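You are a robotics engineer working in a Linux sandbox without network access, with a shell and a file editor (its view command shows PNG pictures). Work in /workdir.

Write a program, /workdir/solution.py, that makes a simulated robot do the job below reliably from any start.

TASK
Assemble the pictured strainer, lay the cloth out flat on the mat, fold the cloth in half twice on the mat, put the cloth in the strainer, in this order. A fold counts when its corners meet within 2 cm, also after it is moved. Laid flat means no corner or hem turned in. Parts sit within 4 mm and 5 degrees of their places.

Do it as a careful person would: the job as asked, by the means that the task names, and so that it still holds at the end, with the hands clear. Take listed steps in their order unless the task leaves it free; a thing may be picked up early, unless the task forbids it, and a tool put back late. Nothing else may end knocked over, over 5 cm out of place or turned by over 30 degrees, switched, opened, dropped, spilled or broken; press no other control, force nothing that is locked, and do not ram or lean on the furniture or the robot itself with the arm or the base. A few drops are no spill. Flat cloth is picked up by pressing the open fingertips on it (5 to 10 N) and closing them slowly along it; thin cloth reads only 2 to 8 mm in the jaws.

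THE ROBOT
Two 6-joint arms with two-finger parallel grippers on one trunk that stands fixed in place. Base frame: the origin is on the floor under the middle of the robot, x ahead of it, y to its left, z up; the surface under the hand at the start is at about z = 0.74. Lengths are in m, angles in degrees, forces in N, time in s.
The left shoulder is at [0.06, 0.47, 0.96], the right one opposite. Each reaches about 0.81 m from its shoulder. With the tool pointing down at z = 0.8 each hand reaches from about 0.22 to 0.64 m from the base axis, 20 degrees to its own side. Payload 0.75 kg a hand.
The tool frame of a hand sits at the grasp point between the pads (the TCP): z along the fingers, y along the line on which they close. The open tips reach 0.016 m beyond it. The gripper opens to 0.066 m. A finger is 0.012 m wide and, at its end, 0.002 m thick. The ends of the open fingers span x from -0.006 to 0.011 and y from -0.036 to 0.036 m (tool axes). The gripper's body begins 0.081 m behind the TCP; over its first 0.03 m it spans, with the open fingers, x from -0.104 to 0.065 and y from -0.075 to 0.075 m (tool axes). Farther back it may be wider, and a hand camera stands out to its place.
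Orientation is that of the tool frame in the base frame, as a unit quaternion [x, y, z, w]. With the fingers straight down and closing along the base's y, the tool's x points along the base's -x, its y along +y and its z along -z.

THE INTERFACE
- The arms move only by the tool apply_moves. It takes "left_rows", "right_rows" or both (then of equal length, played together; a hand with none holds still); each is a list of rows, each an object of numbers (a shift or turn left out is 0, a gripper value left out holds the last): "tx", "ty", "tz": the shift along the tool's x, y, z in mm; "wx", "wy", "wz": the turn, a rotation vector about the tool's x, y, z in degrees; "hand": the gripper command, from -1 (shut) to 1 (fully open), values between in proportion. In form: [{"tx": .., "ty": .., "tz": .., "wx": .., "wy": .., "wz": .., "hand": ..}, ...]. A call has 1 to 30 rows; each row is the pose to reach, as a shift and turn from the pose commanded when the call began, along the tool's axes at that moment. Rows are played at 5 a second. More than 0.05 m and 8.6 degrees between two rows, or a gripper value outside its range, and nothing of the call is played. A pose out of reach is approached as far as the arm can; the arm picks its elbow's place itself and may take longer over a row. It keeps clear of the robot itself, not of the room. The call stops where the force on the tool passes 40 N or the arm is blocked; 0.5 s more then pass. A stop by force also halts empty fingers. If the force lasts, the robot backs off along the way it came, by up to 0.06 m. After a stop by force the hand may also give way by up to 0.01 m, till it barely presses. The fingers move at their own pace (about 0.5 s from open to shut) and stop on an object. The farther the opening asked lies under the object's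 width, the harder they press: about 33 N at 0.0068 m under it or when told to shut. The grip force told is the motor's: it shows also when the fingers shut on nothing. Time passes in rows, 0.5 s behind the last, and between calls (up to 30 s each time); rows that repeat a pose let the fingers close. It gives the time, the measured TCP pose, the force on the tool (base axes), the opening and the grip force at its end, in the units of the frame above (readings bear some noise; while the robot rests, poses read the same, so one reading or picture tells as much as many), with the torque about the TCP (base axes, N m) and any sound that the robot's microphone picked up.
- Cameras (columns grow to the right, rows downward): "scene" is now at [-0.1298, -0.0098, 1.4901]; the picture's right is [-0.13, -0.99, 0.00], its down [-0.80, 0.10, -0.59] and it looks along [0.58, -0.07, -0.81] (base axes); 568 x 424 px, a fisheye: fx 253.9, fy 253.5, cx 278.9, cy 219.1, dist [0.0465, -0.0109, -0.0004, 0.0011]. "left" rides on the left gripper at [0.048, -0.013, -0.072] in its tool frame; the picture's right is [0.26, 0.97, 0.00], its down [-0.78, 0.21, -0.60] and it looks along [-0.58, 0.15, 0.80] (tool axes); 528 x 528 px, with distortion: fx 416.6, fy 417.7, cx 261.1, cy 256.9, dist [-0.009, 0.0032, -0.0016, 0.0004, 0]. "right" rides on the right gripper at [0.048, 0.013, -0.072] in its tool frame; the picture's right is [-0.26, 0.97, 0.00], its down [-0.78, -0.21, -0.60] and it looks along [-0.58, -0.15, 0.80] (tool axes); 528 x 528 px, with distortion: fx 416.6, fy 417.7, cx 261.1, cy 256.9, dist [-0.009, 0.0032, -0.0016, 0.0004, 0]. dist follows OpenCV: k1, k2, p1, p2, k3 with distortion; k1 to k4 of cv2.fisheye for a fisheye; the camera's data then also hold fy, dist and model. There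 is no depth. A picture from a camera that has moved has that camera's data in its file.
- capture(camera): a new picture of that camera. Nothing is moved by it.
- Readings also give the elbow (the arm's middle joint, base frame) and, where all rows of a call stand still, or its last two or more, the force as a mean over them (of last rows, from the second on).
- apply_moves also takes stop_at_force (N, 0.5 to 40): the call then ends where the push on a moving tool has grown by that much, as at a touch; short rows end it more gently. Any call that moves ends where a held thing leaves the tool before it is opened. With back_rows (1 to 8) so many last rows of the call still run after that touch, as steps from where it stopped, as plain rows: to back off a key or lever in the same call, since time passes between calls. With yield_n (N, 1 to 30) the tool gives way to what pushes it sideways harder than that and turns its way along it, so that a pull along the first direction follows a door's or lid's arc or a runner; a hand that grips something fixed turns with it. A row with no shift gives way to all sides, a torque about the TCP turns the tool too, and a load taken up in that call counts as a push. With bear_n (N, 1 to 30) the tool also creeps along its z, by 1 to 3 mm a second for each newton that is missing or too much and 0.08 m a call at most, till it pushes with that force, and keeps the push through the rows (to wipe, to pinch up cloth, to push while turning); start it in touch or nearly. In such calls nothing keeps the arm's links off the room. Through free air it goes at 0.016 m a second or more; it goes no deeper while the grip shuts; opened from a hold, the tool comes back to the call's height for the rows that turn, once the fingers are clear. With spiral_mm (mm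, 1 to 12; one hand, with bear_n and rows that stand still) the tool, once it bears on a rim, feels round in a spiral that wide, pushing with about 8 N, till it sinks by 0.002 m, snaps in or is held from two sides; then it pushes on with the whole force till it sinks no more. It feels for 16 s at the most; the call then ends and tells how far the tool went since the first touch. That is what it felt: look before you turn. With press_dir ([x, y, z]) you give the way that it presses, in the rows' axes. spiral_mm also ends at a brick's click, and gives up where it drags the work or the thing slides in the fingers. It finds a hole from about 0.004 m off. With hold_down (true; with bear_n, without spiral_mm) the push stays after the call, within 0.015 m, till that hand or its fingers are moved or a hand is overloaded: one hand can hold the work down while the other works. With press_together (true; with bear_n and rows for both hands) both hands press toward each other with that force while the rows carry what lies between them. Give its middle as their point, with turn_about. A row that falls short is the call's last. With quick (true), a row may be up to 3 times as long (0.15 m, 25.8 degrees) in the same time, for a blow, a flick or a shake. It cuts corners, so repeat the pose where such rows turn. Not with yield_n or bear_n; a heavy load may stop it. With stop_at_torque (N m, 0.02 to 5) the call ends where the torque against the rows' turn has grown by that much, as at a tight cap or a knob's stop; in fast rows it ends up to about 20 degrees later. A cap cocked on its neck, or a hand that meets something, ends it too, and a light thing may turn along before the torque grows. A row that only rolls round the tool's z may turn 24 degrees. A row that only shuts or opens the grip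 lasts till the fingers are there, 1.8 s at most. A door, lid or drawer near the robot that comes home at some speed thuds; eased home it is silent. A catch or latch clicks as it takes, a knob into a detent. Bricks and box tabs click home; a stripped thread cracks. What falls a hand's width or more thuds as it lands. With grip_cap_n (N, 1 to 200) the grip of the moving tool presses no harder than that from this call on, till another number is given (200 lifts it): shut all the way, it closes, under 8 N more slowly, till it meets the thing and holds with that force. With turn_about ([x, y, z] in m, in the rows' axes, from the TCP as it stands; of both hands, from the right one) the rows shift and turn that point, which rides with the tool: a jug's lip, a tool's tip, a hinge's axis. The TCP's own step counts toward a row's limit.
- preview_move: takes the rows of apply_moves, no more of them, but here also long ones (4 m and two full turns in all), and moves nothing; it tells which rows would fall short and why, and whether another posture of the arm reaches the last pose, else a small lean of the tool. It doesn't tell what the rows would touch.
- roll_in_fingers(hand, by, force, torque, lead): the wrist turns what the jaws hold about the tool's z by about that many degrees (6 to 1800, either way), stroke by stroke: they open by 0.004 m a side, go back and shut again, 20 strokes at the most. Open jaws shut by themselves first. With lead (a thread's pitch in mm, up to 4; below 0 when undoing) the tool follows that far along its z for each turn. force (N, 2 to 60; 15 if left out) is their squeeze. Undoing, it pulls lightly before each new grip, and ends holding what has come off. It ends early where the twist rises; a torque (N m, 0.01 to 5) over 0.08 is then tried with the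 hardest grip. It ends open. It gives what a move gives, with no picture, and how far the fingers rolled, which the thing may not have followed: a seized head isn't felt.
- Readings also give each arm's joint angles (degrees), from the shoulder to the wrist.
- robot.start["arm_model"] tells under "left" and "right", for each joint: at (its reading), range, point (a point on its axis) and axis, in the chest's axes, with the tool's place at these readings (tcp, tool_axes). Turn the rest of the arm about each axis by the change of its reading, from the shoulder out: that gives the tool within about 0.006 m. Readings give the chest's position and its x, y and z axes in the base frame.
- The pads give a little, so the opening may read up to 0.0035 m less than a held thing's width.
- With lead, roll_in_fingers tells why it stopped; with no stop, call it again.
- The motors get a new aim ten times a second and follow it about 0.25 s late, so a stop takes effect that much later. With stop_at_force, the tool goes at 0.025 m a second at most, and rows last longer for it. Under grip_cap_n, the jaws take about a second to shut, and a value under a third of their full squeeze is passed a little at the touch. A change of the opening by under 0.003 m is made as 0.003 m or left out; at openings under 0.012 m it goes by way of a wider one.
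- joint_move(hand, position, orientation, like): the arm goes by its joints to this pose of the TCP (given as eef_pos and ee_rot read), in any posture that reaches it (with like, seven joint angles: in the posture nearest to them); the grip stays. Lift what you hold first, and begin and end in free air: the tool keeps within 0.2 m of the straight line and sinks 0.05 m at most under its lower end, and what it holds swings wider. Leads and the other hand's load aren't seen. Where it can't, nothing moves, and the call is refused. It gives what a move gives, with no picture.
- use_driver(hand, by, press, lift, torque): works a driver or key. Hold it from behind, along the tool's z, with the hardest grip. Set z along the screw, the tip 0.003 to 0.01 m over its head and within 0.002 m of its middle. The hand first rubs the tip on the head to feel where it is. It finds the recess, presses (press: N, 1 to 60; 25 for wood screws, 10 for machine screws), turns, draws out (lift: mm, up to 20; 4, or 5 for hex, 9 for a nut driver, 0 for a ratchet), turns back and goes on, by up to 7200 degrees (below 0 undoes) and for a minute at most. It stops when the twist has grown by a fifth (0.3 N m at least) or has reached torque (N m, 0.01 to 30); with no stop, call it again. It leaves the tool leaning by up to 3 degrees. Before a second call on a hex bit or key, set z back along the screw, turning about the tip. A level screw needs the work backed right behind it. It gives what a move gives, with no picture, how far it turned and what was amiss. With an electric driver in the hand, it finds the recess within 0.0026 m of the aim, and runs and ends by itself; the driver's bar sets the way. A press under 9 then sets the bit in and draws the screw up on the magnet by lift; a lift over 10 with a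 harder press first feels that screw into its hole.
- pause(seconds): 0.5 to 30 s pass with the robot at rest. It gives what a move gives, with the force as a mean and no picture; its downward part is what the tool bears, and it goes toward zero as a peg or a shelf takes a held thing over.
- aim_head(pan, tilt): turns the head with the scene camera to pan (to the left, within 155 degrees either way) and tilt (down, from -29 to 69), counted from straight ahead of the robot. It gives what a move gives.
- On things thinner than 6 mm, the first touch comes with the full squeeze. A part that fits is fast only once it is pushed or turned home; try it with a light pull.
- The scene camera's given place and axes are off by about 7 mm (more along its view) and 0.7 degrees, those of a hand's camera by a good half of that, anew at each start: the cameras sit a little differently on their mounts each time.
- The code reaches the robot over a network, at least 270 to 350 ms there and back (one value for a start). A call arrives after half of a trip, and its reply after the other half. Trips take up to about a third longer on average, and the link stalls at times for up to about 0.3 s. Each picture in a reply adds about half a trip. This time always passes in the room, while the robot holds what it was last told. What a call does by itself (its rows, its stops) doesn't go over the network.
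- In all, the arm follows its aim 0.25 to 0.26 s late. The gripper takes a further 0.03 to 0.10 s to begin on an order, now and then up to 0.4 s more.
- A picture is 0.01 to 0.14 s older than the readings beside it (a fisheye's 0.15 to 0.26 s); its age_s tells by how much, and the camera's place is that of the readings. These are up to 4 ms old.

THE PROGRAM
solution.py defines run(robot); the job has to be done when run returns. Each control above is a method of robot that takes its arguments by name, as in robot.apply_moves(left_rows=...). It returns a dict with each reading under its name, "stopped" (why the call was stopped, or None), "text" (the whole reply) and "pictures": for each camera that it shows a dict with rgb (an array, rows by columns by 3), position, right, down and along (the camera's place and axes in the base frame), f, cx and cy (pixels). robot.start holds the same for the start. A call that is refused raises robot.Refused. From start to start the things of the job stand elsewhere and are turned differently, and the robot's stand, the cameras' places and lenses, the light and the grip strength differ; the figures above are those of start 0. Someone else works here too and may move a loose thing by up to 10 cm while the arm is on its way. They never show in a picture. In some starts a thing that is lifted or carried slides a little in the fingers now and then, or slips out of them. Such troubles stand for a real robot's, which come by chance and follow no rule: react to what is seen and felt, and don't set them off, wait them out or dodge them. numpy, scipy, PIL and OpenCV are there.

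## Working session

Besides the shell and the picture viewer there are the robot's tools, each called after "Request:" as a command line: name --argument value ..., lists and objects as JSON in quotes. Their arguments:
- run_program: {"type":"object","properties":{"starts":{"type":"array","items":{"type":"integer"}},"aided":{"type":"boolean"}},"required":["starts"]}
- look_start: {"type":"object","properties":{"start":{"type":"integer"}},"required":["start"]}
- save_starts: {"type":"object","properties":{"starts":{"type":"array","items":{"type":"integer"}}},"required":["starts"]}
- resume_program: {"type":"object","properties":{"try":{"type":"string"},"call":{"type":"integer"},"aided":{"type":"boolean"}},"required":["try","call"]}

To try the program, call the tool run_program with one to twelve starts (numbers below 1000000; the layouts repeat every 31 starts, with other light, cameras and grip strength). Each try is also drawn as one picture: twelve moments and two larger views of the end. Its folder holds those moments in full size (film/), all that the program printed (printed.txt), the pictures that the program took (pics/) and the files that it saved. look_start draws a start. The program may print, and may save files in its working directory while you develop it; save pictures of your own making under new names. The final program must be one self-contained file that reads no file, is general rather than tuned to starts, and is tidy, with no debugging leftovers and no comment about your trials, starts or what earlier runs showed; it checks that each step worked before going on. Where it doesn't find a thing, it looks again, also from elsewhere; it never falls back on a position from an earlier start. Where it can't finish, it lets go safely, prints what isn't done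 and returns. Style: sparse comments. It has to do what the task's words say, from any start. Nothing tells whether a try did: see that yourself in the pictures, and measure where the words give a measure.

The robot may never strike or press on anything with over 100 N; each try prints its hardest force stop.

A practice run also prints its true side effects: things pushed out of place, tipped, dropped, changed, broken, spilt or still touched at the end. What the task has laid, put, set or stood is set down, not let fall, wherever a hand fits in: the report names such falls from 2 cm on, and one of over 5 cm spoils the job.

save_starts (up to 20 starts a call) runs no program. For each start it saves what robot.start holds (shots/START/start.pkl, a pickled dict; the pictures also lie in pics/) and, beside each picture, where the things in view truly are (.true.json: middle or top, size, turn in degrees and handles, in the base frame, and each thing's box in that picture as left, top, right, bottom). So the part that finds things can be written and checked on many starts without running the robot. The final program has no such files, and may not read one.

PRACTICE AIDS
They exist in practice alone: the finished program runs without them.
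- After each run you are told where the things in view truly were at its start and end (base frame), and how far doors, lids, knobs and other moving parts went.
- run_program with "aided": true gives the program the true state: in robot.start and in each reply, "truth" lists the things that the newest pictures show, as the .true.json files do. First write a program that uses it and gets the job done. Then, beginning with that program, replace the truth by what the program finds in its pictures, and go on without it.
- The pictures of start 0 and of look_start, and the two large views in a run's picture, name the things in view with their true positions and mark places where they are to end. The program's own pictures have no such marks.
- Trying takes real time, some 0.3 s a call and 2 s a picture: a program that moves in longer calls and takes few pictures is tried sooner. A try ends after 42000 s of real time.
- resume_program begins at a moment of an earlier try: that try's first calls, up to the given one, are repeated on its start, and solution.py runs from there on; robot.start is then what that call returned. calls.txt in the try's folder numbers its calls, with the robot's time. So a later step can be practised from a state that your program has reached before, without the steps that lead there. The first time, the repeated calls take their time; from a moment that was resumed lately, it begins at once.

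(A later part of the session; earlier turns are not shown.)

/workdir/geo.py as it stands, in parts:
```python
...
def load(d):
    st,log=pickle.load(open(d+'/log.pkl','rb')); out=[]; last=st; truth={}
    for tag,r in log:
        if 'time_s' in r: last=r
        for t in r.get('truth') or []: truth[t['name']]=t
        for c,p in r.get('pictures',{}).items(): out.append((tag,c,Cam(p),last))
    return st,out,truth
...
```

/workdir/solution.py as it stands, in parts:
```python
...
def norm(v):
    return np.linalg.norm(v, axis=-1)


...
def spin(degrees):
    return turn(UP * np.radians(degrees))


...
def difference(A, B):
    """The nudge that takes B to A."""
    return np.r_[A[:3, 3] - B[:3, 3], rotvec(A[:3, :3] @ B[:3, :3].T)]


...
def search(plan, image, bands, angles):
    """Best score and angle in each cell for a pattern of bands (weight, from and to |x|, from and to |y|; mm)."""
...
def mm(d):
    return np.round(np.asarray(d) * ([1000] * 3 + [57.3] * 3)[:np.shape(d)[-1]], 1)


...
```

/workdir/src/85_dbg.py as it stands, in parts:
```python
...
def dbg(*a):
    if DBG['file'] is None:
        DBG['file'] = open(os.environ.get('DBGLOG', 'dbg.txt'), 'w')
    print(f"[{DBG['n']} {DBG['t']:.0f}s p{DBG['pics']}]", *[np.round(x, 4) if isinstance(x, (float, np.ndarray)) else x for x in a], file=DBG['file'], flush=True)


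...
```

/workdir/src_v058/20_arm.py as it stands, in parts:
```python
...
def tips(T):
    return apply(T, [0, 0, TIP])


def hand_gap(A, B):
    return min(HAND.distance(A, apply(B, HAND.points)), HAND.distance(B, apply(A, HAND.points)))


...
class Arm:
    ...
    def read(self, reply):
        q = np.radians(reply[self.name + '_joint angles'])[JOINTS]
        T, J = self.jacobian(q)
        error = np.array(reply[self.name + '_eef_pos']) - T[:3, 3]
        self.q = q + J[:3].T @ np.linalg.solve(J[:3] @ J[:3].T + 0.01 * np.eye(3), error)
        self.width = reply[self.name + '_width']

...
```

```bash
cd /workdir && cat > an63.py <<'E'
import sys,re,pickle,numpy as np
np.set_printoptions(suppress=True,precision=0,linewidth=200)
for s in sys.argv[2:]:
    d=f'runs/{sys.argv[1]}_start{s}'
    L=open(d+'/dbg.txt').read().split('\n')
    a=[int(l[1:].split()[0]) for l in L if 'Z over' in l][-1]
    b=[int(l[1:].split()[0]) for l in L if 'Z released' in l and int(l[1:].split()[0])>a][0]
    st,calls,notes=pickle.load(open(d+'/log.pkl','rb'))
    print(d)
    for i in range(a-3,b):
        n,k,r=calls[i]
        if isinstance(r,str): print(r); continue
        c=[t for t in r.get('truth',[]) if t['name']=='cloth']
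        print(i+1,n,{x:len(y) for x,y in k.items() if 'rows' in x},np.array(r['left_eef_pos'])*1000,np.array(r['left_ft_force']),np.array(r['right_eef_pos'])*1000,np.array(r['right_ft_force']),round(r['right_width']*1000),(np.array(c[0]['own_corners'])*1000)[:,:2].round().astype(int).tolist() if c else None)
E
python3 an63.py 059 107 103 108 100 | cut -c1-220; cat src/20_arm.py | sed -n '150,378p'
```

```text
runs/059_start107
420 apply_moves {'left_rows': 1, 'right_rows': 1} [544. 131. 768.] [-7.  1.  2.] [504.  36. 774.] [5. 6. 2.] 2 [[572, 130], [582, 125], [588, 129], [574, 123]]
421 apply_moves {'left_rows': 1, 'right_rows': 1} [545. 132. 767.] [-6. -0.  1.] [505.  36. 780.] [ 1.  2. -2.] 2 [[573, 130], [582, 126], [588, 129], [574, 123]]
422 apply_moves {'left_rows': 1, 'right_rows': 1} [546. 135. 764.] [-4. -2.  2.] [507.  39. 783.] [ 3.  4. -1.] 2 [[574, 133], [582, 128], [588, 132], [575, 126]]
        return pose(target - ray * distance - R @ self.mount[:3, 3], R)


class Rig:
    """The robot: both arms, in true poses, and the cameras."""

    def __init__(self, robot):
        self.robot = robot
        self.left, self.right = self.arms = Arm('left', robot.start), Arm('right', robot.start)
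        self.scene_error = np.zeros(6)
        self.scene_balance = np.ones(3)
        self.stopped = None
        self.holding = []

    def other(self, arm):
        return self.right if arm is self.left else self.left

    def take(self, reply):
        for arm in self.arms:
            arm.read(reply)
        self.stopped = reply['stopped'] or next((line for line in reply['text'].splitlines() if 'out of reach' in line), None)

    def look(self, arm=None):
        """A picture of the arm's hand camera, or of the scene camera."""
        name = arm.name if arm else 'scene'
        picture = self.robot.capture(camera=name)['pictures'][name]
        if arm is None:
            view = View(picture, self.scene_balance)
            view.T = nudged(view.given, self.scene_error)
        else:
            view = View(picture, arm.balance, arm.fingers)
            q = arm.solve(view.given @ inverse(arm.given_mount), arm.q)
            view.q = arm.q = arm.q if q is None else q
            view.T = arm.tool() @ arm.mount
        view.arm = arm
        dbg_view(view)  # DBG
        return view

    def rise(self, arm, height, width=None):
        """Straight up, drawing in toward the shoulder if the arm would not reach."""
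        T = arm.tool(arm.goal)
        for inward in np.arange(0, 0.2, 0.01):
            goal = arm.drawn_in(shifted(T, UP * height), inward)
            if arm.reach(goal, arm.goal) is not None:
                return self.move(arm, goal, step=0.025, width=width)

    def vantage(self, arm, target, yaw, lean, distance, pixel_row):
        """The reachable pose nearest to the wanted one from which the hand camera sees the target, or None."""
        for extra in (0, 4, 8, 12, 16, 20, 24, 28, 32, 36, 40, 45, 50, -8, -16, -24):
            R = arm.leaned_out(tool_down(yaw, lean), target, extra)
            T = arm.viewpoint(target, R, distance + 0.002 * max(extra, 0), pixel_row)
            if T[2, 3] > SAFE_HEIGHT and arm.reach(T, margin=4) is not None and self.way({arm: T}):
                return T

    def look_at(self, arm, target, yaw, lean, distance, pixel_row=-0.1):
        """A list with the picture from that vantage, if there is one."""
        T = self.vantage(arm, target, yaw, lean, distance, pixel_row)
        if T is None:
            return []
        self.go({arm: T})
        return [self.look(arm)]

    def rest(self, seconds):
        self.take(self.robot.pause(seconds=seconds))

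    def sync(self, arm, q):
        """Go to q by a joint move, after which the commanded pose is known."""
        arm.way, arm.bias = np.sign(q - arm.q), np.zeros(6)
        aim = arm.command(q, np.zeros(3))
        T = arm.chain(aim)[0]
        with contextlib.suppress(self.robot.Refused):
            self.take(self.robot.joint_move(hand=arm.name, position=T[:3, 3].tolist(),
                                            orientation=Rotation.from_matrix(T[:3, :3]).as_quat().tolist(),
                                            like=np.insert(np.degrees(aim), 2, 0.0).tolist()))
            arm.goal, arm.aim, arm.lost = q, aim, False

    def play(self, paths, widths=None, forces=None, **options):
        """Follow joint paths of equal length. Widths and forces may be given per arm, as one value or one per row."""
        count = len(next(iter(paths.values())))
        aims, grips = {}, {}
        for arm, path in paths.items():
            push = np.broadcast_to((forces or {}).get(arm, np.zeros(3)), (count, 3))
            aims[arm] = [arm.aim]
            for before, q, force in zip([arm.goal] + list(path), path, push):
                arm.way = np.where(np.abs(q - before) > np.radians(0.03), np.sign(q - before), arm.way)
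                aims[arm].append(arm.command(q, force))
            if (widths or {}).get(arm) is not None:
                grips[arm] = np.broadcast_to(widths[arm], count)
            arm.goal = path[-1]
        rows = []
        for i in range(count):
            steps = [difference(arm.chain(a[i + 1])[0], arm.chain(a[i])[0]) for arm, a in aims.items()]
            parts = int(max(max(norm(s[:3]) / 0.048, np.degrees(norm(s[3:])) / 8.3) for s in steps)) + 1
            rows += [(i, {arm: a[i] + (a[i + 1] - a[i]) * k / parts for arm, a in aims.items()})
                     for k in range(1, parts + 1)]
        for first in range(0, len(rows), 30):
            batch = rows[first:first + 30]
            call = {arm.name + '_rows': [self.row(arm, row[arm], grips[arm][i] if arm in grips else None)
                                         for i, row in batch] for arm in paths}
            self.take(self.robot.apply_moves(**call, **options))
            for arm in paths:
                arm.aim = batch[-1][1][arm]
            dbg_play(self, paths, forces, first + 30 >= len(rows))  # DBG
            if self.stopped:
                for arm in paths:
                    arm.goal, arm.lost, arm.bias = arm.q, True, np.zeros(6)
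                    arm.aim = arm.command(arm.q, np.zeros(3))
                return False
        return True

    @staticmethod
    def row(arm, aim, width):
        step = inverse(arm.chain(arm.aim)[0]) @ arm.chain(aim)[0]
        values = np.r_[step[:3, 3] * 1000, np.degrees(rotvec(step[:3, :3]))]
        row = dict(zip(('tx', 'ty', 'tz', 'wx', 'wy', 'wz'), values.tolist()))
        if width is not None:
            row['hand'] = float(np.clip(2 * width / FULL_OPEN - 1, -1, 1))
        return row

    @staticmethod
    def lines(routes, step, begin=None):
        """Joint paths along straight lines through each arm's poses, all arms passing them together."""
        paths = {arm: [begin[arm] if begin else arm.goal] for arm in routes}
        for leg in zip(*routes.values()):
            starts = [arm.tool(paths[arm][-1]) for arm in routes]
            moves = [difference(T, S) for T, S in zip(leg, starts)]
            count = int(max(max(norm(m[:3]) / step, np.degrees(norm(m[3:])) / 7) for m in moves)) + 1
            for arm, S, m in zip(routes, starts, moves):
                for k in range(1, count + 1):
                    T = nudged(S, m * k / count)
                    detours = (D for d in np.arange(0, 0.08, 0.003) for D in (arm.drawn_in(T, d), shifted(T, [d / 2, 0, 0])))
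                    q = next((q for q in (arm.reach(D, paths[arm][-1], margin=0) for D in detours) if q is not None), None)
                    if q is None or np.abs(q - paths[arm][-1]).max() > 1:
                        raise Failed(f'the {arm.name} arm does not reach its way')
                    paths[arm].append(q)
        return {arm: path[1:] for arm, path in paths.items()}

    def follow(self, routes, step=0.035, **options):
        for arm, route in routes.items():
            arm.bias = arm.bias * np.exp(-norm(route[-1][:3, 3] - arm.tool(arm.goal)[:3, 3]) / 0.1)
        return self.play(self.lines(routes, step), **options)

    def move(self, arm, *poses, step=0.035, width=None, force=np.zeros(3), **options):
        return self.follow({arm: poses}, step, widths={arm: width}, forces={arm: force}, **options)

    def travel(self, goals, widths=None):
        """Free moves by the joints, for hands that are above the things on the table."""
        paths = {}
        for arm, T in goals.items():
            q = arm.reach(T, margin=0)
            if q is None:
                raise Failed(f'the {arm.name} arm does not reach its goal')
            if arm.lost:
                self.sync(arm, arm.q)
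            paths[arm], arm.bias = q, np.zeros(6)
        count = 1
        for arm, q in paths.items():
            marks = [arm.tool(arm.goal + (q - arm.goal) * t) for t in np.linspace(0, 1, 9)]
            moves = np.array([difference(b, a) for a, b in zip(marks, marks[1:])])
            count = max(count, int(8 * max(norm(moves[:, :3]).max() / 0.044, np.degrees(norm(moves[:, 3:]).max()) / 7.8)) + 1)
        return self.play({arm: np.linspace(arm.goal, q, count + 1)[1:] for arm, q in paths.items()},
                         widths if isinstance(widths, dict) else dict.fromkeys(paths, widths))

    def way(self, goals):
        """Stages of free moves to the goals in which the arms keep apart, or None."""
        def apart(stages):
            joints = [{arm: arm.goal for arm in self.arms}]
            for stage in stages:
                joints.append(joints[-1] | {arm: arm.reach(T, margin=0) for arm, T in stage.items()})
            return all(q is not None for qs in joints for q in qs.values()) and all(
                arm_gap({arm: a[arm] + (b[arm] - a[arm]) * t for arm in a}) > least
                for a, b in zip(joints, joints[1:]) for t in np.linspace(0.1, 1, 12))

        least = min(0.008, arm_gap({arm: arm.goal for arm in self.arms}))
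        free = [arm for arm in self.arms if arm not in self.holding]
        back = {arm: shifted(arm.tool(arm.goal), [0, 0.09 * arm.side, 0.01]) for arm in free}
        short = {arm: shifted(T, [0, 0.09 * arm.side, 0.01]) for arm, T in goals.items()}
        parked = {arm: self.parked(arm) for arm in free}
        ways = [[goals], [short, goals], [back, goals], [back, short, goals], [parked, goals], [back, parked, goals],
                [parked, short, goals]]
        return next(filter(apart, ways), None)

    def go(self, goals, widths=FULL_OPEN):
        """Free moves at a safe height; a free arm makes room."""
        for _ in range(3):
            for arm in self.arms:
                if arm not in self.holding and tips(arm.tool())[2] < SAFE_HEIGHT - 0.025:
                    self.rise(arm, SAFE_HEIGHT - tips(arm.tool(arm.goal))[2])
            way = self.way(goals)
            dbg('NO WAY') if not way else None  # DBG
            if way and all(self.travel(stage, widths) for stage in way):
                return
            for arm in set(self.arms) - set(self.holding):
                with contextlib.suppress(Failed):
                    self.move(arm, shifted(arm.tool(arm.goal), [0, 0.05 * arm.side, 0]))
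        raise Failed('the hands are in each other\'s way')

    def settle(self, arms, tolerance=0.001, turn_tolerance=0.5, tries=4):
        """Correct what sag and friction have left between the arms and their goals."""
        for _ in range(tries):
            off = [arm for arm in arms if not self.arrived(arm, tolerance, turn_tolerance)]
            if not off:
                return True
            for arm in off:
                error = arm.goal - arm.q
                error[np.abs(error) < np.radians([0.05, 0.05, 0.05, 0.12, 0.08, 0.25])] = 0
                arm.way = np.where(error * arm.way > 0, arm.way, np.where(error == 0, arm.way, np.sign(error) * 0.9))
                arm.bias = arm.bias + 0.7 * np.clip(error, -0.04, 0.04)
            self.play({arm: [arm.goal] for arm in off})
        return all(self.arrived(arm, tolerance, turn_tolerance) for arm in arms)

    @staticmethod
    def arrived(arm, tolerance, turn_tolerance):
        error = difference(arm.tool(arm.goal), arm.tool())
        return norm(error[:3]) < tolerance and np.degrees(norm(error[3:])) < turn_tolerance

    def grip(self, arms, width, force=np.zeros(3), **options):
        return self.play({arm: [arm.goal] for arm in arms}, {arm: width for arm in arms},
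                         {arm: force for arm in arms}, **options)

    @staticmethod
    def parked(arm):
        return pose([0.34, 0.56 * arm.side, 0.98], tool_down(0))

    def park(self, *arms):
        away = [arm for arm in arms or self.arms if norm(difference(arm.tool(), self.parked(arm))) > 0.05 or arm.width < 0.06]
        if away:
            self.go({arm: self.parked(arm) for arm in away})
Traceback (most recent call last):
  File "/workdir/an63.py", line 14, in <module>
    print(i+1,n,{x:len(y) for x,y in k.items() if 'rows' in x},np.array(r['left_eef_pos'])*1000,np.array(r['left_ft_force']),np.array(r['right_eef_pos'])*1000,np.array(r['right_ft_force']),round(r['right_width']*1000),(np.array(c[0]['own_corners'])*1000)[:,:2].round().astype(int).tolist() if c else None)
                                                                        ~^^^^^^^^^^^^^^^^
KeyError: 'left_eef_pos'
```

```bash
cd /workdir && sed -i "s/if isinstance(r,str): print(r); continue/if isinstance(r,str) or 'left_eef_pos' not in r: continue/" an63.py && python3 an63.py 059 107 103 108 100 | cut -c1-220
```

```text
runs/059_start107
420 apply_moves {'left_rows': 1, 'right_rows': 1} [544. 131. 768.] [-7.  1.  2.] [504.  36. 774.] [5. 6. 2.] 2 [[572, 130], [582, 125], [588, 129], [574, 123]]
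421 apply_moves {'left_rows': 1, 'right_rows': 1} [545. 132. 767.] [-6. -0.  1.] [505.  36. 780.] [ 1.  2. -2.] 2 [[573, 130], [582, 126], [588, 129], [574, 123]]
422 apply_moves {'left_rows': 1, 'right_rows': 1} [546. 135. 764.] [-4. -2.  2.] [507.  39. 783.] [ 3.  4. -1.] 2 [[574, 133], [582, 128], [588, 132], [575, 126]]
424 apply_moves {'right_rows': 3} [554. 148. 763.] [0. 0. 1.] [506.  35. 779.] [-4. -4.  1.] 30 [[582, 149], [588, 144], [594, 149], [586, 146]]
425 apply_moves {'right_rows': 8} [554. 148. 763.] [ 0. -0.  2.] [490.  17. 885.] [ 1.  2. -1.] 30 [[581, 149], [588, 144], [594, 149], [586, 147]]
427 apply_moves {'left_rows': 2} [551. 144. 763.] [ 4. -1. -2.] [489.  16. 886.] [ 0.  1. -1.] 30 [[584, 147], [588, 144], [594, 148], [589, 144]]
428 apply_moves {'left_rows': 4} [561. 166. 767.] [ 6. -2. -2.] [490.  16. 886.] [ 0.  2. -1.] 30 [[586, 151], [588, 145], [594, 149], [591, 148]]
429 apply_moves {'left_rows': 9} [563. 168. 874.] [-3.  2. -1.] [490.  16. 887.] [ 1.  1. -2.] 30 [[586, 151], [588, 145], [594, 149], [591, 148]]
runs/059_start103
363 apply_moves {'left_rows': 1, 'right_rows': 1} [554.  79. 784.] [-4.  1.  2.] [516. -24. 778.] [2. 2. 0.] 2 [[566, 73], [559, 77], [586, 78], [588, 79]]
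364 apply_moves {'left_rows': 1, 'right_rows': 1} [552.  81. 778.] [ 0. -2.  2.] [517. -24. 777.] [ 3.  4. -1.] 2 [[564, 75], [556, 79], [583, 82], [585, 83]]
365 apply_moves {'left_rows': 1, 'right_rows': 1} [551.  81. 778.] [-1. -4. -2.] [515. -26. 774.] [ 4.  6. -2.] 2 [[563, 74], [557, 79], [581, 82], [583, 83]]
367 apply_moves {'right_rows': 3} [562.  94. 778.] [ 2. -1. -1.] [516. -32. 772.] [ 6.  6. -2.] 31 [[574, 89], [568, 92], [591, 98], [592, 99]]
368 apply_moves {'right_rows': 7} [562.  94. 779.] [ 2. -1. -1.] [508. -38. 883.] [ 2.  0. -1.] 31 [[574, 89], [568, 92], [591, 99], [592, 100]]
370 apply_moves {'left_rows': 2} [561.  92. 780.] [ 0. -1. -2.] [509. -38. 885.] [ 0. -0. -1.] 31 [[574, 88], [569, 94], [590, 98], [592, 99]]
371 apply_moves {'left_rows': 4} [568. 115. 788.] [-5.  2.  1.] [509. -38. 886.] [ 0.  0. -2.] 31 [[578, 93], [577, 98], [591, 98], [592, 99]]
372 apply_moves {'left_rows': 9} [563. 113. 892.] [-1.  1. -0.] [509. -38. 887.] [ 1.  1. -1.] 31 [[578, 93], [577, 98], [591, 98], [592, 99]]
runs/059_start108
431 apply_moves {'left_rows': 30, 'right_rows': 30} [554. 104. 780.] [-6.  1.  3.] [514.   3. 777.] [-5. -4.  0.] 6 [[567, 94], [596, 100], [594, 99], [566, 108]]
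432 apply_moves {'left_rows': 1, 'right_rows': 1} [555. 105. 777.] [ 5. -4. -1.] [514.   3. 774.] [0. 1. 0.] 6 [[568, 95], [596, 100], [594, 99], [566, 108]]
433 apply_moves {'left_rows': 1} [554. 106. 777.] [ 5. -4. -2.] [514.   3. 773.] [0. 2. 1.] 6 [[568, 96], [596, 100], [595, 99], [566, 109]]
435 apply_moves {'right_rows': 3} [562. 117. 776.] [ 6. -2. -3.] [514.   2. 772.] [0. 1. 0.] 30 [[575, 108], [597, 101], [595, 101], [573, 121]]
436 apply_moves {'right_rows': 7} [562. 117. 776.] [ 6. -2. -3.] [501. -18. 872.] [-1. -1. -1.] 30 [[575, 108], [597, 101], [595, 101], [573, 121]]
438 apply_moves {'left_rows': 2} [562. 116. 781.] [ 6. -1. -3.] [502. -17. 874.] [-1. -1. -1.] 30 [[576, 104], [597, 101], [595, 101], [578, 120]]
439 apply_moves {'left_rows': 4} [569. 140. 783.] [ 6. -2. -2.] [502. -17. 875.] [-1. -0. -1.] 30 [[581, 115], [597, 101], [596, 102], [583, 124]]
440 apply_moves {'left_rows': 10} [569. 136. 891.] [-4.  2.  1.] [503. -17. 876.] [-1. -1. -1.] 30 [[582, 119], [597, 101], [596, 102], [585, 124]]
runs/059_start100
553 apply_moves {'left_rows': 30, 'right_rows': 30} [544.  73. 765.] [-4.  2.  2.] [521. -31. 779.] [1. 1. 2.] 6 [[582, 71], [582, 76], [571, 66], [564, 78]]
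554 apply_moves {'left_rows': 1} [542.  75. 760.] [ 6. -3. -2.] [521. -31. 779.] [1. 2. 1.] 6 [[583, 76], [581, 77], [570, 69], [561, 80]]
555 apply_moves {'left_rows': 1} [542.  75. 764.] [ 5. -4. -2.] [521. -31. 778.] [1. 2. 0.] 6 [[582, 74], [582, 77], [570, 68], [562, 80]]
557 apply_moves {'right_rows': 3} [545.  79. 764.] [ 3. -0. -2.] [520. -33. 775.] [-1. -1.  0.] 30 [[583, 75], [582, 77], [573, 73], [565, 84]]
558 apply_moves {'right_rows': 7} [546.  79. 764.] [ 1. -0. -1.] [515. -43. 888.] [ 0.  1. -2.] 30 [[583, 74], [582, 77], [574, 74], [565, 85]]
560 apply_moves {'left_rows': 2} [545.  79. 767.] [-1.  0. -0.] [515. -43. 891.] [-0.  0. -2.] 30 [[583, 76], [582, 77], [574, 74], [566, 86]]
561 apply_moves {'left_rows': 4} [552. 102. 768.] [ 6. -3. -2.] [515. -43. 892.] [ 0. -0. -1.] 30 [[583, 77], [582, 78], [574, 76], [569, 88]]
562 apply_moves {'left_rows': 9} [553. 103. 875.] [ 1.  1. -2.] [516. -42. 893.] [ 0.  0. -2.] 30 [[583, 77], [582, 78], [574, 76], [569, 89]]
```

```bash
cd /workdir && cat > an64.py <<'E'
import sys,re,pickle,numpy as np,os
os.environ['DBGLOG']='/tmp/x.txt'
import solution as S
np.set_printoptions(suppress=True,precision=1,linewidth=200)
for s in sys.argv[2:]:
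    d=f'runs/{sys.argv[1]}_start{s}'
    L=open(d+'/dbg.txt').read().split('\n')
    a=[int(l[1:].split()[0]) for l in L if 'Z over' in l][-1]
    st,calls,notes=pickle.load(open(d+'/log.pkl','rb'))
    print(d)
    T={}
    for i in range(a-4,a+3):
        n,k,r=calls[i]
        if isinstance(r,str) or 'left_eef_pos' not in r: continue
        for t,m,kk in notes:
            if t=='play' and m==i+1: T[kk['arm']]=kk; print('      ',kk['arm'],'err',S.mm(S.difference(kk['T'],kk['G'])),'bias',np.degrees(kk['bias']),'way',kk['way'])
        print(i+1,np.array(r['left_joint angles']),np.array(r['left_ft_force']),np.array(r['right_ft_force']),'gap %.0f'%(1000*S.hand_gap(T['left']['T'],T['right']['T'])) if len(T)==2 else '', 'tips %.0f'%(1000*S.norm(S.tips(T['left']['T'])-S.tips(T['right']['T']))) if len(T)==2 else '',[l for l in r['text'].split('\n') if ':' not in l][:2])
E
python3 an64.py 059 107 108 103 | cut -c1-220; sed -n 1,150p src/20_arm.py
```

```text
runs/059_start107
419 [ 19.7  65.3   0.   50.4  53.3  74.7 152.8] [-5.2  0.3  1.8] [ 6.3  6.4 -1.8]   []
       left err [-4.1 -6.8  3.1 -0.5  0.  -0.5] bias [ 0.  0. -0. -0.  0. -0.] way [ 1.  1. -1. -1. -1.  1.]
       right err [-1.6  0.3 -4.   0.  -0.  -0. ] bias [-0. -0. -0.  0. -0. -0.] way [-1.  1.  1.  1. -1. -1.]
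420 [ 20.1  66.8   0.   47.7  51.9  74.5 160.3] [-7.1  1.4  2. ] [5.4 5.9 1.5] gap 55 tips 91 []
       left err [-3.9 -6.5  1.7 -0.1 -0.3 -0.9] bias [-0.5  0.3 -0.3 -0.4  0.   0.2] way [-0.9  1.  -1.  -1.  -1.   1. ]
       right err [-1.4  0.7  1.7  0.1  0.   0.1] bias [-0.1 -0.1 -0.5  0.   0.6 -0. ] way [-1.  -0.9 -0.9  1.   0.9 -1. ]
421 [ 20.2  67.1   0.   47.2  51.3  74.6 160.4] [-6.4 -0.2  1.3] [ 0.7  2.  -1.8] gap 59 tips 90 []
       left err [-3.1 -3.5 -1.   0.   0.3 -0.4] bias [-1.   0.4 -0.3 -0.4  0.   0.2] way [-0.9  1.   0.9 -1.  -1.   1. ]
       right err [ 1.1  3.3  4.6  0.7 -0.6  0.1] bias [-0.2  0.2 -0.8  0.   0.6 -0. ] way [-1.   0.9 -0.9  1.   0.9 -1. ]
422 [ 19.9  67.4   0.   47.1  51.3  74.8 160.8] [-4.5 -1.8  1.9] [ 2.7  3.6 -1.1] gap 64 tips 89 []
       right err [-0.5 -0.5  1.5  0.   0.1  0. ] bias [-0.2  0.2 -0.8  0.   0.6 -0. ] way [-1.   0.9 -0.9  1.   0.9 -1. ]
424 [ 18.4  67.5   0.   47.2  51.4  74.5 160.8] [0.1 0.  0.6] [-4.5 -4.3  0.6] gap 63 tips 94 []
       right err [-2.2 -0.1 -4.4 -0.5  0.2  0. ] bias [-0.1  0.1 -0.3  0.   0.2 -0. ] way [-1. -1.  1. -1.  1.  1.]
425 [ 18.4  67.5   0.   47.2  51.4  74.5 160.8] [ 0.1 -0.1  1.9] [ 1.   2.  -1.4] gap 135 tips 159 []
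runs/059_start108
       right err [ 0.8  1.   1.4 -0.4 -0.5  0.2] bias [-0.1  0.7 -1.   0.1  0.6  0. ] way [-1.  1. -1.  1.  1. -1.]
430 [ 18.7  41.4   0.  110.   73.3  62.1 -53.3] [-0.9 -0.1  0.1] [-4.3 -4.4  7.9]   []
       left err [-4.1 -7.1  0.8 -0.4  0.1 -1.4] bias [-0.  -0.1  0.   0.  -0.  -0. ] way [ 1.  1. -1. -1. -1.  1.]
       right err [0.2 1.3 4.2 0.3 0.1 0.1] bias [-0.   0.1 -0.1  0.   0.1  0. ] way [-1.  1. -1.  1.  1. -1.]
431 [ 21.4  68.6   0.   43.7  56.9  72.7 165.6] [-6.3  1.4  2.7] [-4.8 -4.5  0.2] gap 46 tips 84 []
       left err [-3.6 -6.8 -2.7 -0.1  0.3 -0.5] bias [-0.5 -0.6  1.2  0.  -0.8 -0. ] way [-0.9 -0.9  0.9 -1.  -1.   1. ]
       right err [ 0.6  1.   1.2  0.3 -0.2  0.2] bias [-0.   0.1  0.3 -0.2 -0.3  0. ] way [-1.   1.   0.9 -0.9 -0.9 -1. ]
432 [ 21.4  68.6   0.   44.5  56.9  71.7 165.8] [ 5.2 -3.8 -1.4] [0.4 0.9 0.4] gap 46 tips 84 []
       left err [-4.  -5.5 -2.2  0.   0.2 -0.8] bias [-0.9 -1.1  1.8 -0.1 -0.9 -0.3] way [-0.9 -0.9  0.9 -1.  -1.  -0.9]
433 [ 21.4  68.4   0.   44.6  56.7  71.9 165.7] [ 5.  -4.4 -1.7] [0.3 1.8 1. ] gap 46 tips 85 []
       right err [ 0.7 -0.1 -0.9  0.1 -0.2  0.2] bias [-0.   0.1  0.3 -0.2 -0.3  0. ] way [-1.   1.   0.9 -0.9 -0.9 -1. ]
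435 [ 20.2  68.1   0.   45.3  56.5  71.3 165.7] [ 5.7 -2.5 -3.3] [0.2 0.7 0. ] gap 45 tips 86 []
       right err [ -2.1  -2.7 -13.7  -0.9   0.8   0.1] bias [-0.   0.   0.1 -0.  -0.1  0. ] way [-1.  1. -1. -1.  1.  1.]
436 [ 20.2  68.    0.   45.4  56.5  71.3 165.7] [ 5.7 -1.9 -3. ] [-1.2 -0.8 -1. ] gap 122 tips 148 []
runs/059_start103
362 [ 23.9  64.2   0.   52.   61.8  64.  159.2] [-5.4  0.8  2.3] [-4.6 -2.6  0.7]   []
       left err [-2.9 -7.1  4.  -0.5 -0.2 -0.8] bias [0. 0. 0. 0. 0. 0.] way [ 1.  1. -1. -1. -1.  1.]
       right err [-1.7  2.8  1.   0.3 -0.1  0.1] bias [0. 0. 0. 0. 0. 0.] way [-1.  1.  1.  1. -1. -1.]
363 [ 24.1  65.3   0.   50.1  60.5  63.6 166.3] [-3.9  1.   1.8] [1.7 2.5 0.4] gap 18 tips 86 []
       left err [-5.4 -5.  -2.3 -0.   0.5 -0.3] bias [-0.4  0.   0.5 -0.2 -0.3  0. ] way [-0.9  1.   0.9 -1.  -1.   1. ]
       right err [-0.3  3.  -0.1  0.4 -0.2  0.1] bias [-0.2  0.1 -0.1 -0.1  0.2  0. ] way [-1.   1.  -0.9 -0.9  0.9 -1. ]
364 [ 24.   65.4   0.   51.2  60.5  63.1 166.4] [ 0.4 -2.4  1.6] [ 3.3  3.7 -1.1] gap 22 tips 87 []
       left err [-5.6 -4.8 -2.1 -0.   0.6 -0.4] bias [-0.9 -0.1  0.2 -0.4 -0.2  0. ] way [-0.9 -0.9 -0.9 -1.   0.9  1. ]
       right err [-2.5  0.1 -2.6 -0.1  0.3  0. ] bias [-0.3 -0.   0.1 -0.2  0.4  0. ] way [-1.  -0.9  0.9 -0.9  0.9 -1. ]
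365 [ 24.   65.4   0.   51.2  60.5  63.2 166.4] [-1.  -3.6 -1.7] [ 4.4  5.6 -2. ] gap 21 tips 91 []
       right err [-0.9 -5.1 -4.8 -0.7  0.5 -0.2] bias [-0.3 -0.   0.1 -0.2  0.4  0. ] way [-1.  -0.9  0.9 -0.9  0.9 -1. ]
367 [ 22.5  65.3   0.   51.2  60.2  63.1 166.4] [ 2.4 -1.3 -1.1] [ 5.8  6.2 -2. ] gap 22 tips 95 []
       right err [-2.2 -0.7 -5.6 -0.1  0.1 -0.1] bias [-0.1 -0.   0.  -0.1  0.1  0. ] way [-1.  -1.  -1.  -0.9  1.   1. ]
368 [ 22.5  65.2   0.   51.1  60.2  63.1 166.4] [ 1.5 -0.9 -0.6] [ 1.8  0.5 -1.3] gap 118 tips 148 []

# ---------------------------------------------------------------- arms

JOINTS = [0, 1, 3, 4, 5, 6]
FULL_OPEN = 0.066
TIP = 0.016
# The soft joints: spring rates, sag per N m of gravity torque and half the friction band.
STIFFNESS = np.array([43.0, 265.0, 227.0, 10.4, 37.0, 10.4])
SAG = np.radians([0.0, 0.19, 0.22, 1.6, 0.6, 0.0])
BAND = np.radians([0.22, 0.58, 0.35, 0.08, 0.05, 0.2])
# Spread of the unknown errors: the arm's base pose, the joints' zeros and the camera's mount.
ERROR_SPREAD = np.r_[[0.005] * 3, [0.01] * 3, [0.015] * 3, [0.05] * 3, [0.003] * 3, [0.005] * 3]
SAFE_HEIGHT = 0.87
TRUNK = [(0.171, 0.6, 0.85), (0.15, 0.19, 0.97)]
FOREARM_RADIUS = 0.03
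HAND = Shape([[(-8, -22, -30), (8, 22, 0)], [(-18, -46, -81), (18, 46, -30)], [(-35, -76, -102), (35, 76, -76)],
              [(-122, -25, -150), (0, 25, -100)], [(30, -27, -100), (65, 27, -66)], [(-35, -35, -230), (35, 35, -100)]],
             None, spacing=15)
HAND_CORNERS = np.array([corner for box in HAND.boxes for corner in itertools.product(*box.T)])


def tips(T):
    return apply(T, [0, 0, TIP])


def hand_gap(A, B):
    return min(HAND.distance(A, apply(B, HAND.points)), HAND.distance(B, apply(A, HAND.points)))


def arm_gap(joints):
    """The least distance between the two arms' hands and forearms at these joint angles."""
    hands = [arm.tool(q) for arm, q in joints.items()]
    forearms = [np.linspace(*arm.chain(q)[1][[2, 4]], 20) for arm, q in joints.items()]
    return min(hand_gap(*hands), *(HAND.distance(T, line) - FOREARM_RADIUS for T, line in zip(hands, forearms[::-1])))


class Arm:
    """Kinematics, calibration and command state of one arm. Joint angles are as the motors read them."""

    def __init__(self, name, start):
        model = start['arm_model'][name]
        chest = np.array(start['chest position'])
        self.name = name
        self.side = 1 if name == 'left' else -1
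        self.home = np.radians(model['at'])[JOINTS]
        self.limits = np.radians(model['range'])[JOINTS]
        self.points = np.array(model['point'])[JOINTS] + chest
        self.axes = unit(np.array(model['axis'])[JOINTS])
        self.tcp = pose(np.array(model['tcp']) + chest, orthonormal(np.array(model['tool_axes']).T))
        self.shoulder = self.points[1]
        camera = View(start['pictures'][name], 1)
        self.given_mount, self.lens = inverse(self.tcp) @ camera.given, (camera.f, camera.c)
        self.set_errors(np.zeros(18))
        self.q = self.goal = self.aim = self.home.copy()
        self.lost = True
        self.way = np.zeros(6)
        self.bias = np.zeros(6)
        self.width = start[name + '_width']
        self.balance = np.ones(3)
        self.fingers = None

    def set_errors(self, errors):
        self.base = nudged(pose(self.shoulder), errors[:6]) @ pose(-self.shoulder)
        self.zeros = errors[6:12]
        self.mount = nudged(self.given_mount, errors[12:])

    def chain(self, q):
        R, t = np.eye(3), np.zeros(3)
        points, axes = np.empty((6, 3)), np.empty((6, 3))
        for i in range(6):
            points[i], axes[i] = R @ self.points[i] + t, R @ self.axes[i]
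            Q = turn(axes[i] * (q[i] - self.home[i]))
            R, t = Q @ R, Q @ (t - points[i]) + points[i]
        return pose(t, R) @ self.tcp, points, axes

    def jacobian(self, q):
        T, points, axes = self.chain(q)
        return T, np.r_[np.cross(axes, T[:3, 3] - points).T, axes.T]

    def solve(self, target, q):
        """Joint angles that put the nominal chain at the target, or None."""
        for _ in range(30):
            T, J = self.jacobian(q)
            error = difference(target, T)
            if np.abs(error).max() < 2e-5:
                return q
            step = np.linalg.solve(J.T @ J + 1e-6 * np.eye(6), J.T @ error)
            q = q + step * min(1, 0.6 / np.abs(step).max())
        return None

    def tool(self, q=None):
        """Where the tool truly is."""
        return self.base @ self.chain((self.q if q is None else q) + self.zeros)[0]

    def reach(self, T, near=None, margin=3.0):
        """Joint angles for a true tool pose, elbow up and clear of the trunk, limits and singularities, or None."""
        target = inverse(self.base) @ T
        wrist = apply(target, [0, 0, -norm(self.points[4] - self.tcp[:3, 3])])
        if (np.abs(wrist) < [0.18, 0.25, 1.09]).all():
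            return None
        wrist = wrist - self.shoulder
        if norm(wrist) > norm(self.points[2] - self.shoulder) + norm(self.points[4] - self.points[2]):
            return None
        if near is None:
            q = np.radians([heading(wrist) * self.axes[0, 2], 20, 95, 0, 50, 0])
            seed, _, axes = self.chain(q)
            q[5] = difference(target, seed)[3:] @ axes[5]
        else:
            q = near + self.zeros
        q = self.solve(target, q)
        if q is None:
            return None
        q = wrap(q, 2 * np.pi) - self.zeros
        low = np.maximum(self.limits[:, 0], np.radians([-180, -180, 22, -130, 8, -180]))
        high = np.minimum(self.limits[:, 1], np.radians([180, 180, 165, 130, 180, 180]))
        if not np.all((q > low + np.radians(margin)) & (q < high - np.radians(margin))):
            return None
        hand = np.abs(apply(self.chain(q)[0], HAND_CORNERS))
        return None if any((hand < np.add(box, 0.001 * margin)).all(1).any() for box in TRUNK) else q

    def command(self, q, force):
        """The joint command that brings the arm to q against gravity and friction, and pushes with force."""
        T, points, axes = self.chain(q)
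        masses = [((points[1] + points[2]) / 2, 0.8, 1), ((points[2] + points[4]) / 2, 0.7, 2),
                  (points[4] + 0.09 * T[:3, 2], 0.6, 5)]
        gravity = sum((np.cross(p - points, -9.8 * m * UP) * axes).sum(1) * (np.arange(6) <= last)
                      for p, m, last in masses)
        torque = np.cross(axes, T[:3, 3] - points) @ force
        return q - SAG * gravity + BAND * self.way + self.bias + torque / STIFFNESS

    def read(self, reply):
        q = np.radians(reply[self.name + '_joint angles'])[JOINTS]
        T, J = self.jacobian(q)
        error = np.array(reply[self.name + '_eef_pos']) - T[:3, 3]
        self.q = q + J[:3].T @ np.linalg.solve(J[:3] @ J[:3].T + 0.01 * np.eye(3), error)
        self.width = reply[self.name + '_width']

    def bearing(self, p):
        return heading(np.asarray(p)[:2] - self.shoulder[:2])

    def drawn_in(self, T, distance):
        return shifted(T, -toward(self.bearing(T[:3, 3])) * distance)

    def leaned_out(self, R, p, degrees):
        return turn(np.cross(toward(self.bearing(p)), UP) * np.radians(degrees)) @ R

    def viewpoint(self, target, R, distance, pixel_row=-0.2):
        """The tool pose from which the hand camera sees the target, a little off the fingers' side of the picture."""
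        ray = R @ self.mount[:3, :3] @ unit([0, pixel_row, 1])
        return pose(target - ray * distance - R @ self.mount[:3, 3], R)
```

```bash
cd /workdir && cat > an65.py <<'E'
"""tips of both hands (actual and goal) in strip axes through fold 2, with the true corners"""
import sys,re,pickle,numpy as np,os,glob
os.environ['DBGLOG']='/tmp/x.txt'
import solution as S
np.set_printoptions(suppress=True,precision=0,linewidth=220)
num=lambda s:[float(x) for x in re.findall(r'-?\d+\.?\d*',s)]
for d in sorted(glob.glob(f'runs/{sys.argv[1]}_start*'),key=lambda s:int(s.split('start')[1])):
    L=open(d+'/dbg.txt').read().split('\n')
    idx=[i for i,l in enumerate(L) if '] turnover' in l]
    if not idx: continue
    i=idx[-1]
    pl=[l for l in L[:i] if '] pulled [' in l][-1]; v=num(pl.split('pulled')[1]); H=v[-1]; R=S.spin(-H)
    st,calls,notes=pickle.load(open(d+'/log.pkl','rb'))
    mid=pickle.load(open(d+'/state.pkl','rb'))[1]['mat'][:2,3]*1000
    i0=max(k for k in range(i) if 'Z clamped' in L[k]); print(d[5:],H); O=None
    for l in L[i0:]:
        m=re.search(r'\[(\d+) .*Z (\w+) held (.*) free (.*) h-f (.*) h (.*) z (.*) most (\d+) (.*)',l)
        if not m or m[2]=='D': continue
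        n=int(m[1]); T={}
        for t,c,kk in notes:
            if t=='play' and c<=n: T[kk['arm']]=kk
        if O is None: O=S.tips(T['left']['G']).copy(); O[2]=S.MAT_TOP
        f=lambda X:R@(S.tips(X)-O)*1000
        h=np.array(num(m[6]))+[mid[0]-175,mid[1]]; fr=h-np.array(num(m[5]))[:2]
        g=lambda p:(R@(np.r_[p,0]-O*1000))[:2]
        if m[2] in('both','over'): print('  %-6s'%m[2],'L',f(T['left']['T']),'goal',f(T['left']['G']),'R',f(T['right']['T']),'goal',f(T['right']['G']),'d %.0f goal %.0f'%tuple(1000*S.norm(S.tips(T['left'][k])-S.tips(T['right'][k])) for k in 'TG'),'h',g(h),'f',g(fr),m[9])
        if m[2]=='released': print('  rel   h',g(h),'f',g(fr),'h-f',g(h)-g(fr)); break
E
python3 an65.py 059; python3 an65.py 058
```

```text
059_start93 -12.0252
  both   L [-1. -1. 12.] goal [ 0.  0. 13.] R [  -2. -100.    2.] goal [  -2. -101.    0.] d 100 goal 102 h [-24.  18.] f [244.  18.] [9.9, 6.5]
  over   L [208. -10.  15.] goal [210.  -5.  16.] R [ 206. -101.   14.] goal [ 208. -103.   14.] d 91 goal 98 h [224.   8.] f [244.  19.] [3.4, 5.6]
  rel   h [235.  29.] f [249.  23.] h-f [-15.   6.]
059_start94 -35.0429
  both   L [ 0. -1. 14.] goal [ 0.  0. 13.] R [ 14. -94.   9.] goal [ 16. -95.   4.] d 95 goal 97 h [-14.   2.] f [242.   8.] [3.2, 2.0]
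  over   L [210.  -6.  17.] goal [210.  -5.  16.] R [226. -95.  14.] goal [226. -97.  14.] d 90 goal 93 h [224.   7.] f [236.  14.] [3.2, 2.0]
  rel   h [229.  11.] f [237.  16.] h-f [-8. -6.]
059_start95 -27.2483
  both   L [-0.  0. 13.] goal [ 0.  0. 13.] R [  9. -96.   6.] goal [  9. -95.   2.] d 97 goal 96 h [-21.  17.] f [247.  13.] [2.6, 8.4]
  over   L [209.  -8.  15.] goal [210.  -5.  16.] R [213. -96.  14.] goal [214. -97.  14.] d 88 goal 92 h [226.   9.] f [241.  17.] [2.8, 8.0]
  rel   h [229.  28.] f [241.  20.] h-f [-12.   8.]
059_start99 -14.3911
  both   L [-1.  0. 13.] goal [ 0.  0. 13.] R [ -5. -97.   3.] goal [ -4. -98.   1.] d 98 goal 99 h [-22.  13.] f [244.  14.] [7.9, 8.3]
  over   L [210.  -7.  16.] goal [210.  -5.  16.] R [ 207. -101.   12.] goal [ 206. -100.   14.] d 95 goal 95 h [229.   6.] f [247.  15.] [2.9, 7.9]
  rel   h [241.  22.] f [249.  22.] h-f [-8. -0.]
059_start100 -14.1292
  both   L [-2. -1. 12.] goal [ 0.  0. 13.] R [ -1. -99.   1.] goal [  -4. -100.    0.] d 99 goal 101 h [-23.  14.] f [242.   6.] [2.9, 6.5]
  over   L [208.  -8.  14.] goal [210.  -5.  16.] R [ 206. -102.   15.] goal [ 206. -102.   14.] d 94 goal 97 h [228.   5.] f [243.  10.] [2.5, 6.5]
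  rel   h [232.  14.] f [244.  12.] h-f [-12.   2.]
059_start101 -13.0741
  both   L [-0.  1. 12.] goal [ 0.  0. 13.] R [  -4. -101.    2.] goal [  -1. -101.    0.] d 102 goal 102 h [-25.  16.] f [243.  16.] [2.9, 7.2]
  over   L [209.  -9.  17.] goal [210.  -5.  16.] R [ 208. -103.   12.] goal [ 209. -103.   14.] d 95 goal 98 h [231.   4.] f [242.  16.] [2.9, 6.8]
  rel   h [240.  18.] f [243.  18.] h-f [-3. -1.]
059_start103 -13.4617
  both   L [-3.  0. 11.] goal [ 0.  0. 13.] R [ -7. -98.   1.] goal [ -6. -99.   0.] d 99 goal 100 h [-19.  16.] f [244.  12.] [2.7, 1.8]
  over   L [205. -11.  14.] goal [210.  -5.  16.] R [ 202. -101.   11.] goal [ 204. -101.   14.] d 91 goal 96 h [223.   5.] f [243.  16.] [2.7, 1.8]
  rel   h [235.  28.] f [248.  34.] h-f [-13.  -6.]
059_start105 -30.0151
  both   L [ 0. -2. 13.] goal [ 0.  0. 13.] R [  -1. -101.    3.] goal [  -0. -102.    2.] d 99 goal 103 h [-16.  14.] f [247.   9.] [2.8, 8.8]
  over   L [207.  -8.  11.] goal [210.  -5.  16.] R [ 209. -104.   14.] goal [ 210. -104.   14.] d 96 goal 99 h [223.   6.] f [250.   9.] [2.8, 9.1]
  rel   h [230.  16.] f [249.  10.] h-f [-19.   6.]
059_start107 -26.8603
  both   L [-1. -2. 13.] goal [ 0.  0. 13.] R [  2. -99.   6.] goal [   1. -101.    2.] d 97 goal 101 h [-23.  15.] f [241.  11.] [2.6, 3.4]
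  over   L [209. -10.  15.] goal [210.  -5.  16.] R [211. -99.  19.] goal [ 211. -103.   14.] d 89 goal 98 h [232.   8.] f [241.  13.] [2.6, 2.1]
  rel   h [236.  31.] f [239.  29.] h-f [-3.  2.]
059_start108 -20.8282
  both   L [ 0. -2. 13.] goal [ 0.  0. 13.] R [ -5. -95.   2.] goal [ -5. -96.   1.] d 94 goal 97 h [-17.  19.] f [247.  16.] [2.7, 5.7]
  over   L [208. -12.  14.] goal [210.  -5.  16.] R [205. -97.  15.] goal [205. -98.  14.] d 85 goal 93 h [224.   8.] f [252.  16.] [2.7, 5.9]
  rel   h [232.  32.] f [252.  18.] h-f [-19.  14.]
058_start62 -12.4558
  both   L [ 0. -0. 14.] goal [ 0.  0. 13.] R [  -7. -101.    2.] goal [  -9. -101.    0.] d 102 goal 103 h [-27.  15.] f [234.   6.] [2.6, 2.9]
  over   L [228.  -8.  16.] goal [229.  -7.  16.] R [ 222. -100.   14.] goal [ 221. -100.   14.] d 92 goal 93 h [251.   8.] f [249.   1.] [2.6, 2.6]
  rel   h [260.  17.] f [252.   6.] h-f [ 9. 11.]
058_start63 36.5303
  both   L [-1. -0. 13.] goal [ 0.  0. 13.] R [-220. -160.  217.] goal [-224. -161.  219.] d 340 goal 345 h [ 6. 24.] f [  84. -231.] [2.4, 66.0]
058_start64 -26.8987
  both   L [ 2. -1. 14.] goal [ 0.  0. 13.] R [  7. -99.   5.] goal [  6. -98.   2.] d 98 goal 99 h [-17.  17.] f [245.  15.] [2.5, 4.0]
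  over   L [229.  -8.  15.] goal [229.  -6.  16.] R [224. -94.  14.] goal [222. -94.  14.] d 86 goal 89 h [241.  15.] f [252.  16.] [2.8, 4.0]
  rel   h [253.  28.] f [253.  17.] h-f [-0. 11.]
058_start65 -11.6753
  both   L [-0. -1. 13.] goal [ 0.  0. 13.] R [ -8. -97.   2.] goal [ -6. -99.   0.] d 97 goal 99 h [-25.  14.] f [237.  17.] [2.7, 2.7]
  over   L [213.  -8.  17.] goal [212.  -7.  16.] R [221. -95.  13.] goal [222. -95.  14.] d 88 goal 88 h [238.   8.] f [234.  23.] [2.7, 2.7]
  rel   h [241.  17.] f [234.  27.] h-f [  7. -10.]
058_start66 -28.7842
  both   L [ 1.  1. 14.] goal [ 0.  0. 13.] R [ 24. -97.   4.] goal [ 25. -96.   2.] d 101 goal 100 h [-15.  14.] f [244.   2.] [3.3, 3.6]
  over   L [232.  -4.  16.] goal [232.  -1.  16.] R [202. -89.  15.] goal [202. -89.  14.] d 90 goal 93 h [241.  11.] f [248.   7.] [3.3, 3.6]
  rel   h [241.  32.] f [248.  16.] h-f [-7. 17.]
058_start67 -12.5402
  both   L [ 1. -1. 13.] goal [ 0.  0. 13.] R [   1. -101.    2.] goal [   1. -101.    0.] d 101 goal 102 h [-25.  15.] f [243.  11.] [2.9, 6.1]
  over   L [227.  -8.  17.] goal [227.  -7.  16.] R [228. -97.  12.] goal [230. -98.  14.] d 89 goal 91 h [246.   7.] f [247.  12.] [2.9, 4.3]
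  rel   h [257.  15.] f [248.  13.] h-f [9. 2.]
058_start71 -18.7762
  both   L [-1. -2. 13.] goal [ 0.  0. 13.] R [ -10. -103.    2.] goal [ -10. -105.    0.] d 101 goal 106 h [-24.   8.] f [241.  12.] [2.5, 2.5]
  over   L [233. -18.  15.] goal [237.  -6.  16.] R [ 197. -104.   12.] goal [ 195. -103.   14.] d 93 goal 106 h [254. -10.] f [260.   1.] [2.5, 2.2]
  rel   h [273.  33.] f [264.  25.] h-f [9. 8.]
058_start73 -30.9483
  both   L [ 0. -1. 14.] goal [ 0.  0. 13.] R [  23. -100.    5.] goal [ 25. -99.   2.] d 102 goal 103 h [-20.  11.] f [243.   9.] [2.8, 4.9]
  over   L [217.  -8.  13.] goal [218.  -4.  16.] R [211. -95.  13.] goal [212. -95.  14.] d 88 goal 91 h [234.   9.] f [239.  12.] [2.8, 4.9]
  rel   h [241.  21.] f [238.  21.] h-f [ 3. -1.]
058_start75 -25.6912
  both   L [ 1. -1. 13.] goal [ 0.  0. 13.] R [  24. -101.    6.] goal [  23. -100.    2.] d 103 goal 103 h [-20.  15.] f [245.   7.] [2.4, 3.3]
  over   L [233. -12.  15.] goal [235.  -4.  16.] R [191. -95.  18.] goal [186. -97.  14.] d 93 goal 105 h [250.   6.] f [248.   8.] [2.4, 3.0]
  rel   h [261.  37.] f [251.  26.] h-f [10. 11.]
```

```bash
cd /workdir && python3 - <<'E'
import glob,cv2,numpy as np
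ims=[]
for s in (93,99,105,101,103,107):
    fs=sorted(glob.glob(f'runs/059_start{s}/pics/*.png'),key=lambda f:int(f.split('/')[-1].split('_')[0]))
    a=cv2.resize(cv2.imread(fs[-5]),(420,420),interpolation=cv2.INTER_AREA)
    b=cv2.resize(cv2.imread(fs[-4])[120:290,280:450],(420,420),interpolation=cv2.INTER_CUBIC)
    for im in (a,b):
        cv2.putText(im,str(s),(4,16),0,.6,(0,255,255),2); ims.append(im)
cv2.imwrite('v/a.png',np.vstack([np.hstack(ims[i:i+4]) for i in range(0,12,4)]))
E
sed -n 1,60p src/40_parts.py
```

```text
# ---------------------------------------------------------------- the parts of the strainer

def mirrored(*boxes):
    """The boxes and their mirror images in y."""
    return list(boxes) + [[(a[0], -b[1], a[2]), (b[0], -a[1], b[2])] for a, b in boxes]


def frame(outer, inner, low, high):
    return mirrored([(-outer, inner, low), (outer, outer, high)]) + [
        [(inner, -outer, low), (outer, outer, high)], [(-outer, -outer, low), (-inner, outer, high)]]


def off_notches(p):
    return (np.abs(p[:, :2]).min(1) < 100) & ((np.abs(p[:, 0]) > 100) | (np.abs(wrap(p[:, 0], 75)) > 13))


def lit_blue(view):
    return blueness(view) + view.light


def lit_wood(view):
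    return 0.5 * woodiness(view) + view.light


# Each part's origin is in the middle of its underside. Rails and notches run along y.
DISH = Shape(frame(120, 113, 0, 50), blueness)
DISH_RIM = Shape([[(-120, -120, 47.5), (120, 120, 48)], [(-118, -118, 48), (118, 118, 50)]], lit_blue, off_notches)
RAIL = Shape([[(-8, -136, 8), (8, 136, 24)]] + mirrored([(-8, 122, 0), (8, 136, 8)], [(-8, 110, 24), (8, 136, 34)]), woodiness)
SIEVE = Shape(frame(108, 101, 0, 36), woodiness, lambda p: (np.abs(p[:, :2]).max(1) > 107) & ((p[:, 2] > 1) | off_notches(p)))
SIEVE_RIM = Shape(frame(108, 101, 35.5, 36), lit_wood, lambda p: (p[:, 2] > 35.9) & (np.abs(p[:, :2]).max(1) < 102))
RAIL_SEATS = [pose([x, 0, 0.034]) for x in (-0.075, 0, 0.075)]
SIEVE_SEAT = pose([0, 0, 0.051])
MESH_HEIGHT = 0.011
BAR = np.array([0, 0, 0.016])
LEANING = np.r_[0.01, 0.01, 0.002, np.radians([1, 8, 3])]
ASKEW = np.r_[0.01, 0.01, 0.01, np.radians([8, 8, 4])]


def dish_in(views, centre, half_x, half_y):
    plan = Plan(at(centre, TABLE + 0.04), half_x, half_y, 0.004)
    image = cv2.morphologyEx(hull(plan, views, blueness), cv2.MORPH_CLOSE, disc(5))
    bands = [(1, 0, 116, 0, 116), (-0.4, 128, 148, 0, 116), (-0.4, 0, 116, 128, 148)]
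    return best_pose(plan, *search(plan, image, bands, range(-42, 45, 3)))


def find_dish(rig, rails):
    """The dish's pose, and a picture from above it. The rails are those seated on it."""
    for tilt in (45, 52):
        rig.take(rig.robot.aim_head(pan=0, tilt=tilt))
        T, score = dish_in([rig.look()], [0.48, -0.2], 0.26, 0.5)
        if score > 0.3:
            views = rig.look_at(rig.right, at(T[:3, 3], 0.79), 0, -18, 0.37, -0.2)
            guesses = [shifted(T, [dx, 0, 0]) for dx in ((0, -0.03, 0.03, -0.06, 0.06) if rails else (0,))]
            T, agree = max((fit([DISH_RIM], views, S, ON_TABLE, (0.02, 0.01, 0.004, 0.002), [(RAIL, S @ seat) for seat in rails])
                            for S in guesses), key=lambda found: found[1])
            dbg('dish', score, agree, T[:3, 3], heading(T[:, 0]), truth('stoneware dish'))  # DBG
            if agree > 0.4:
                return T, views
```

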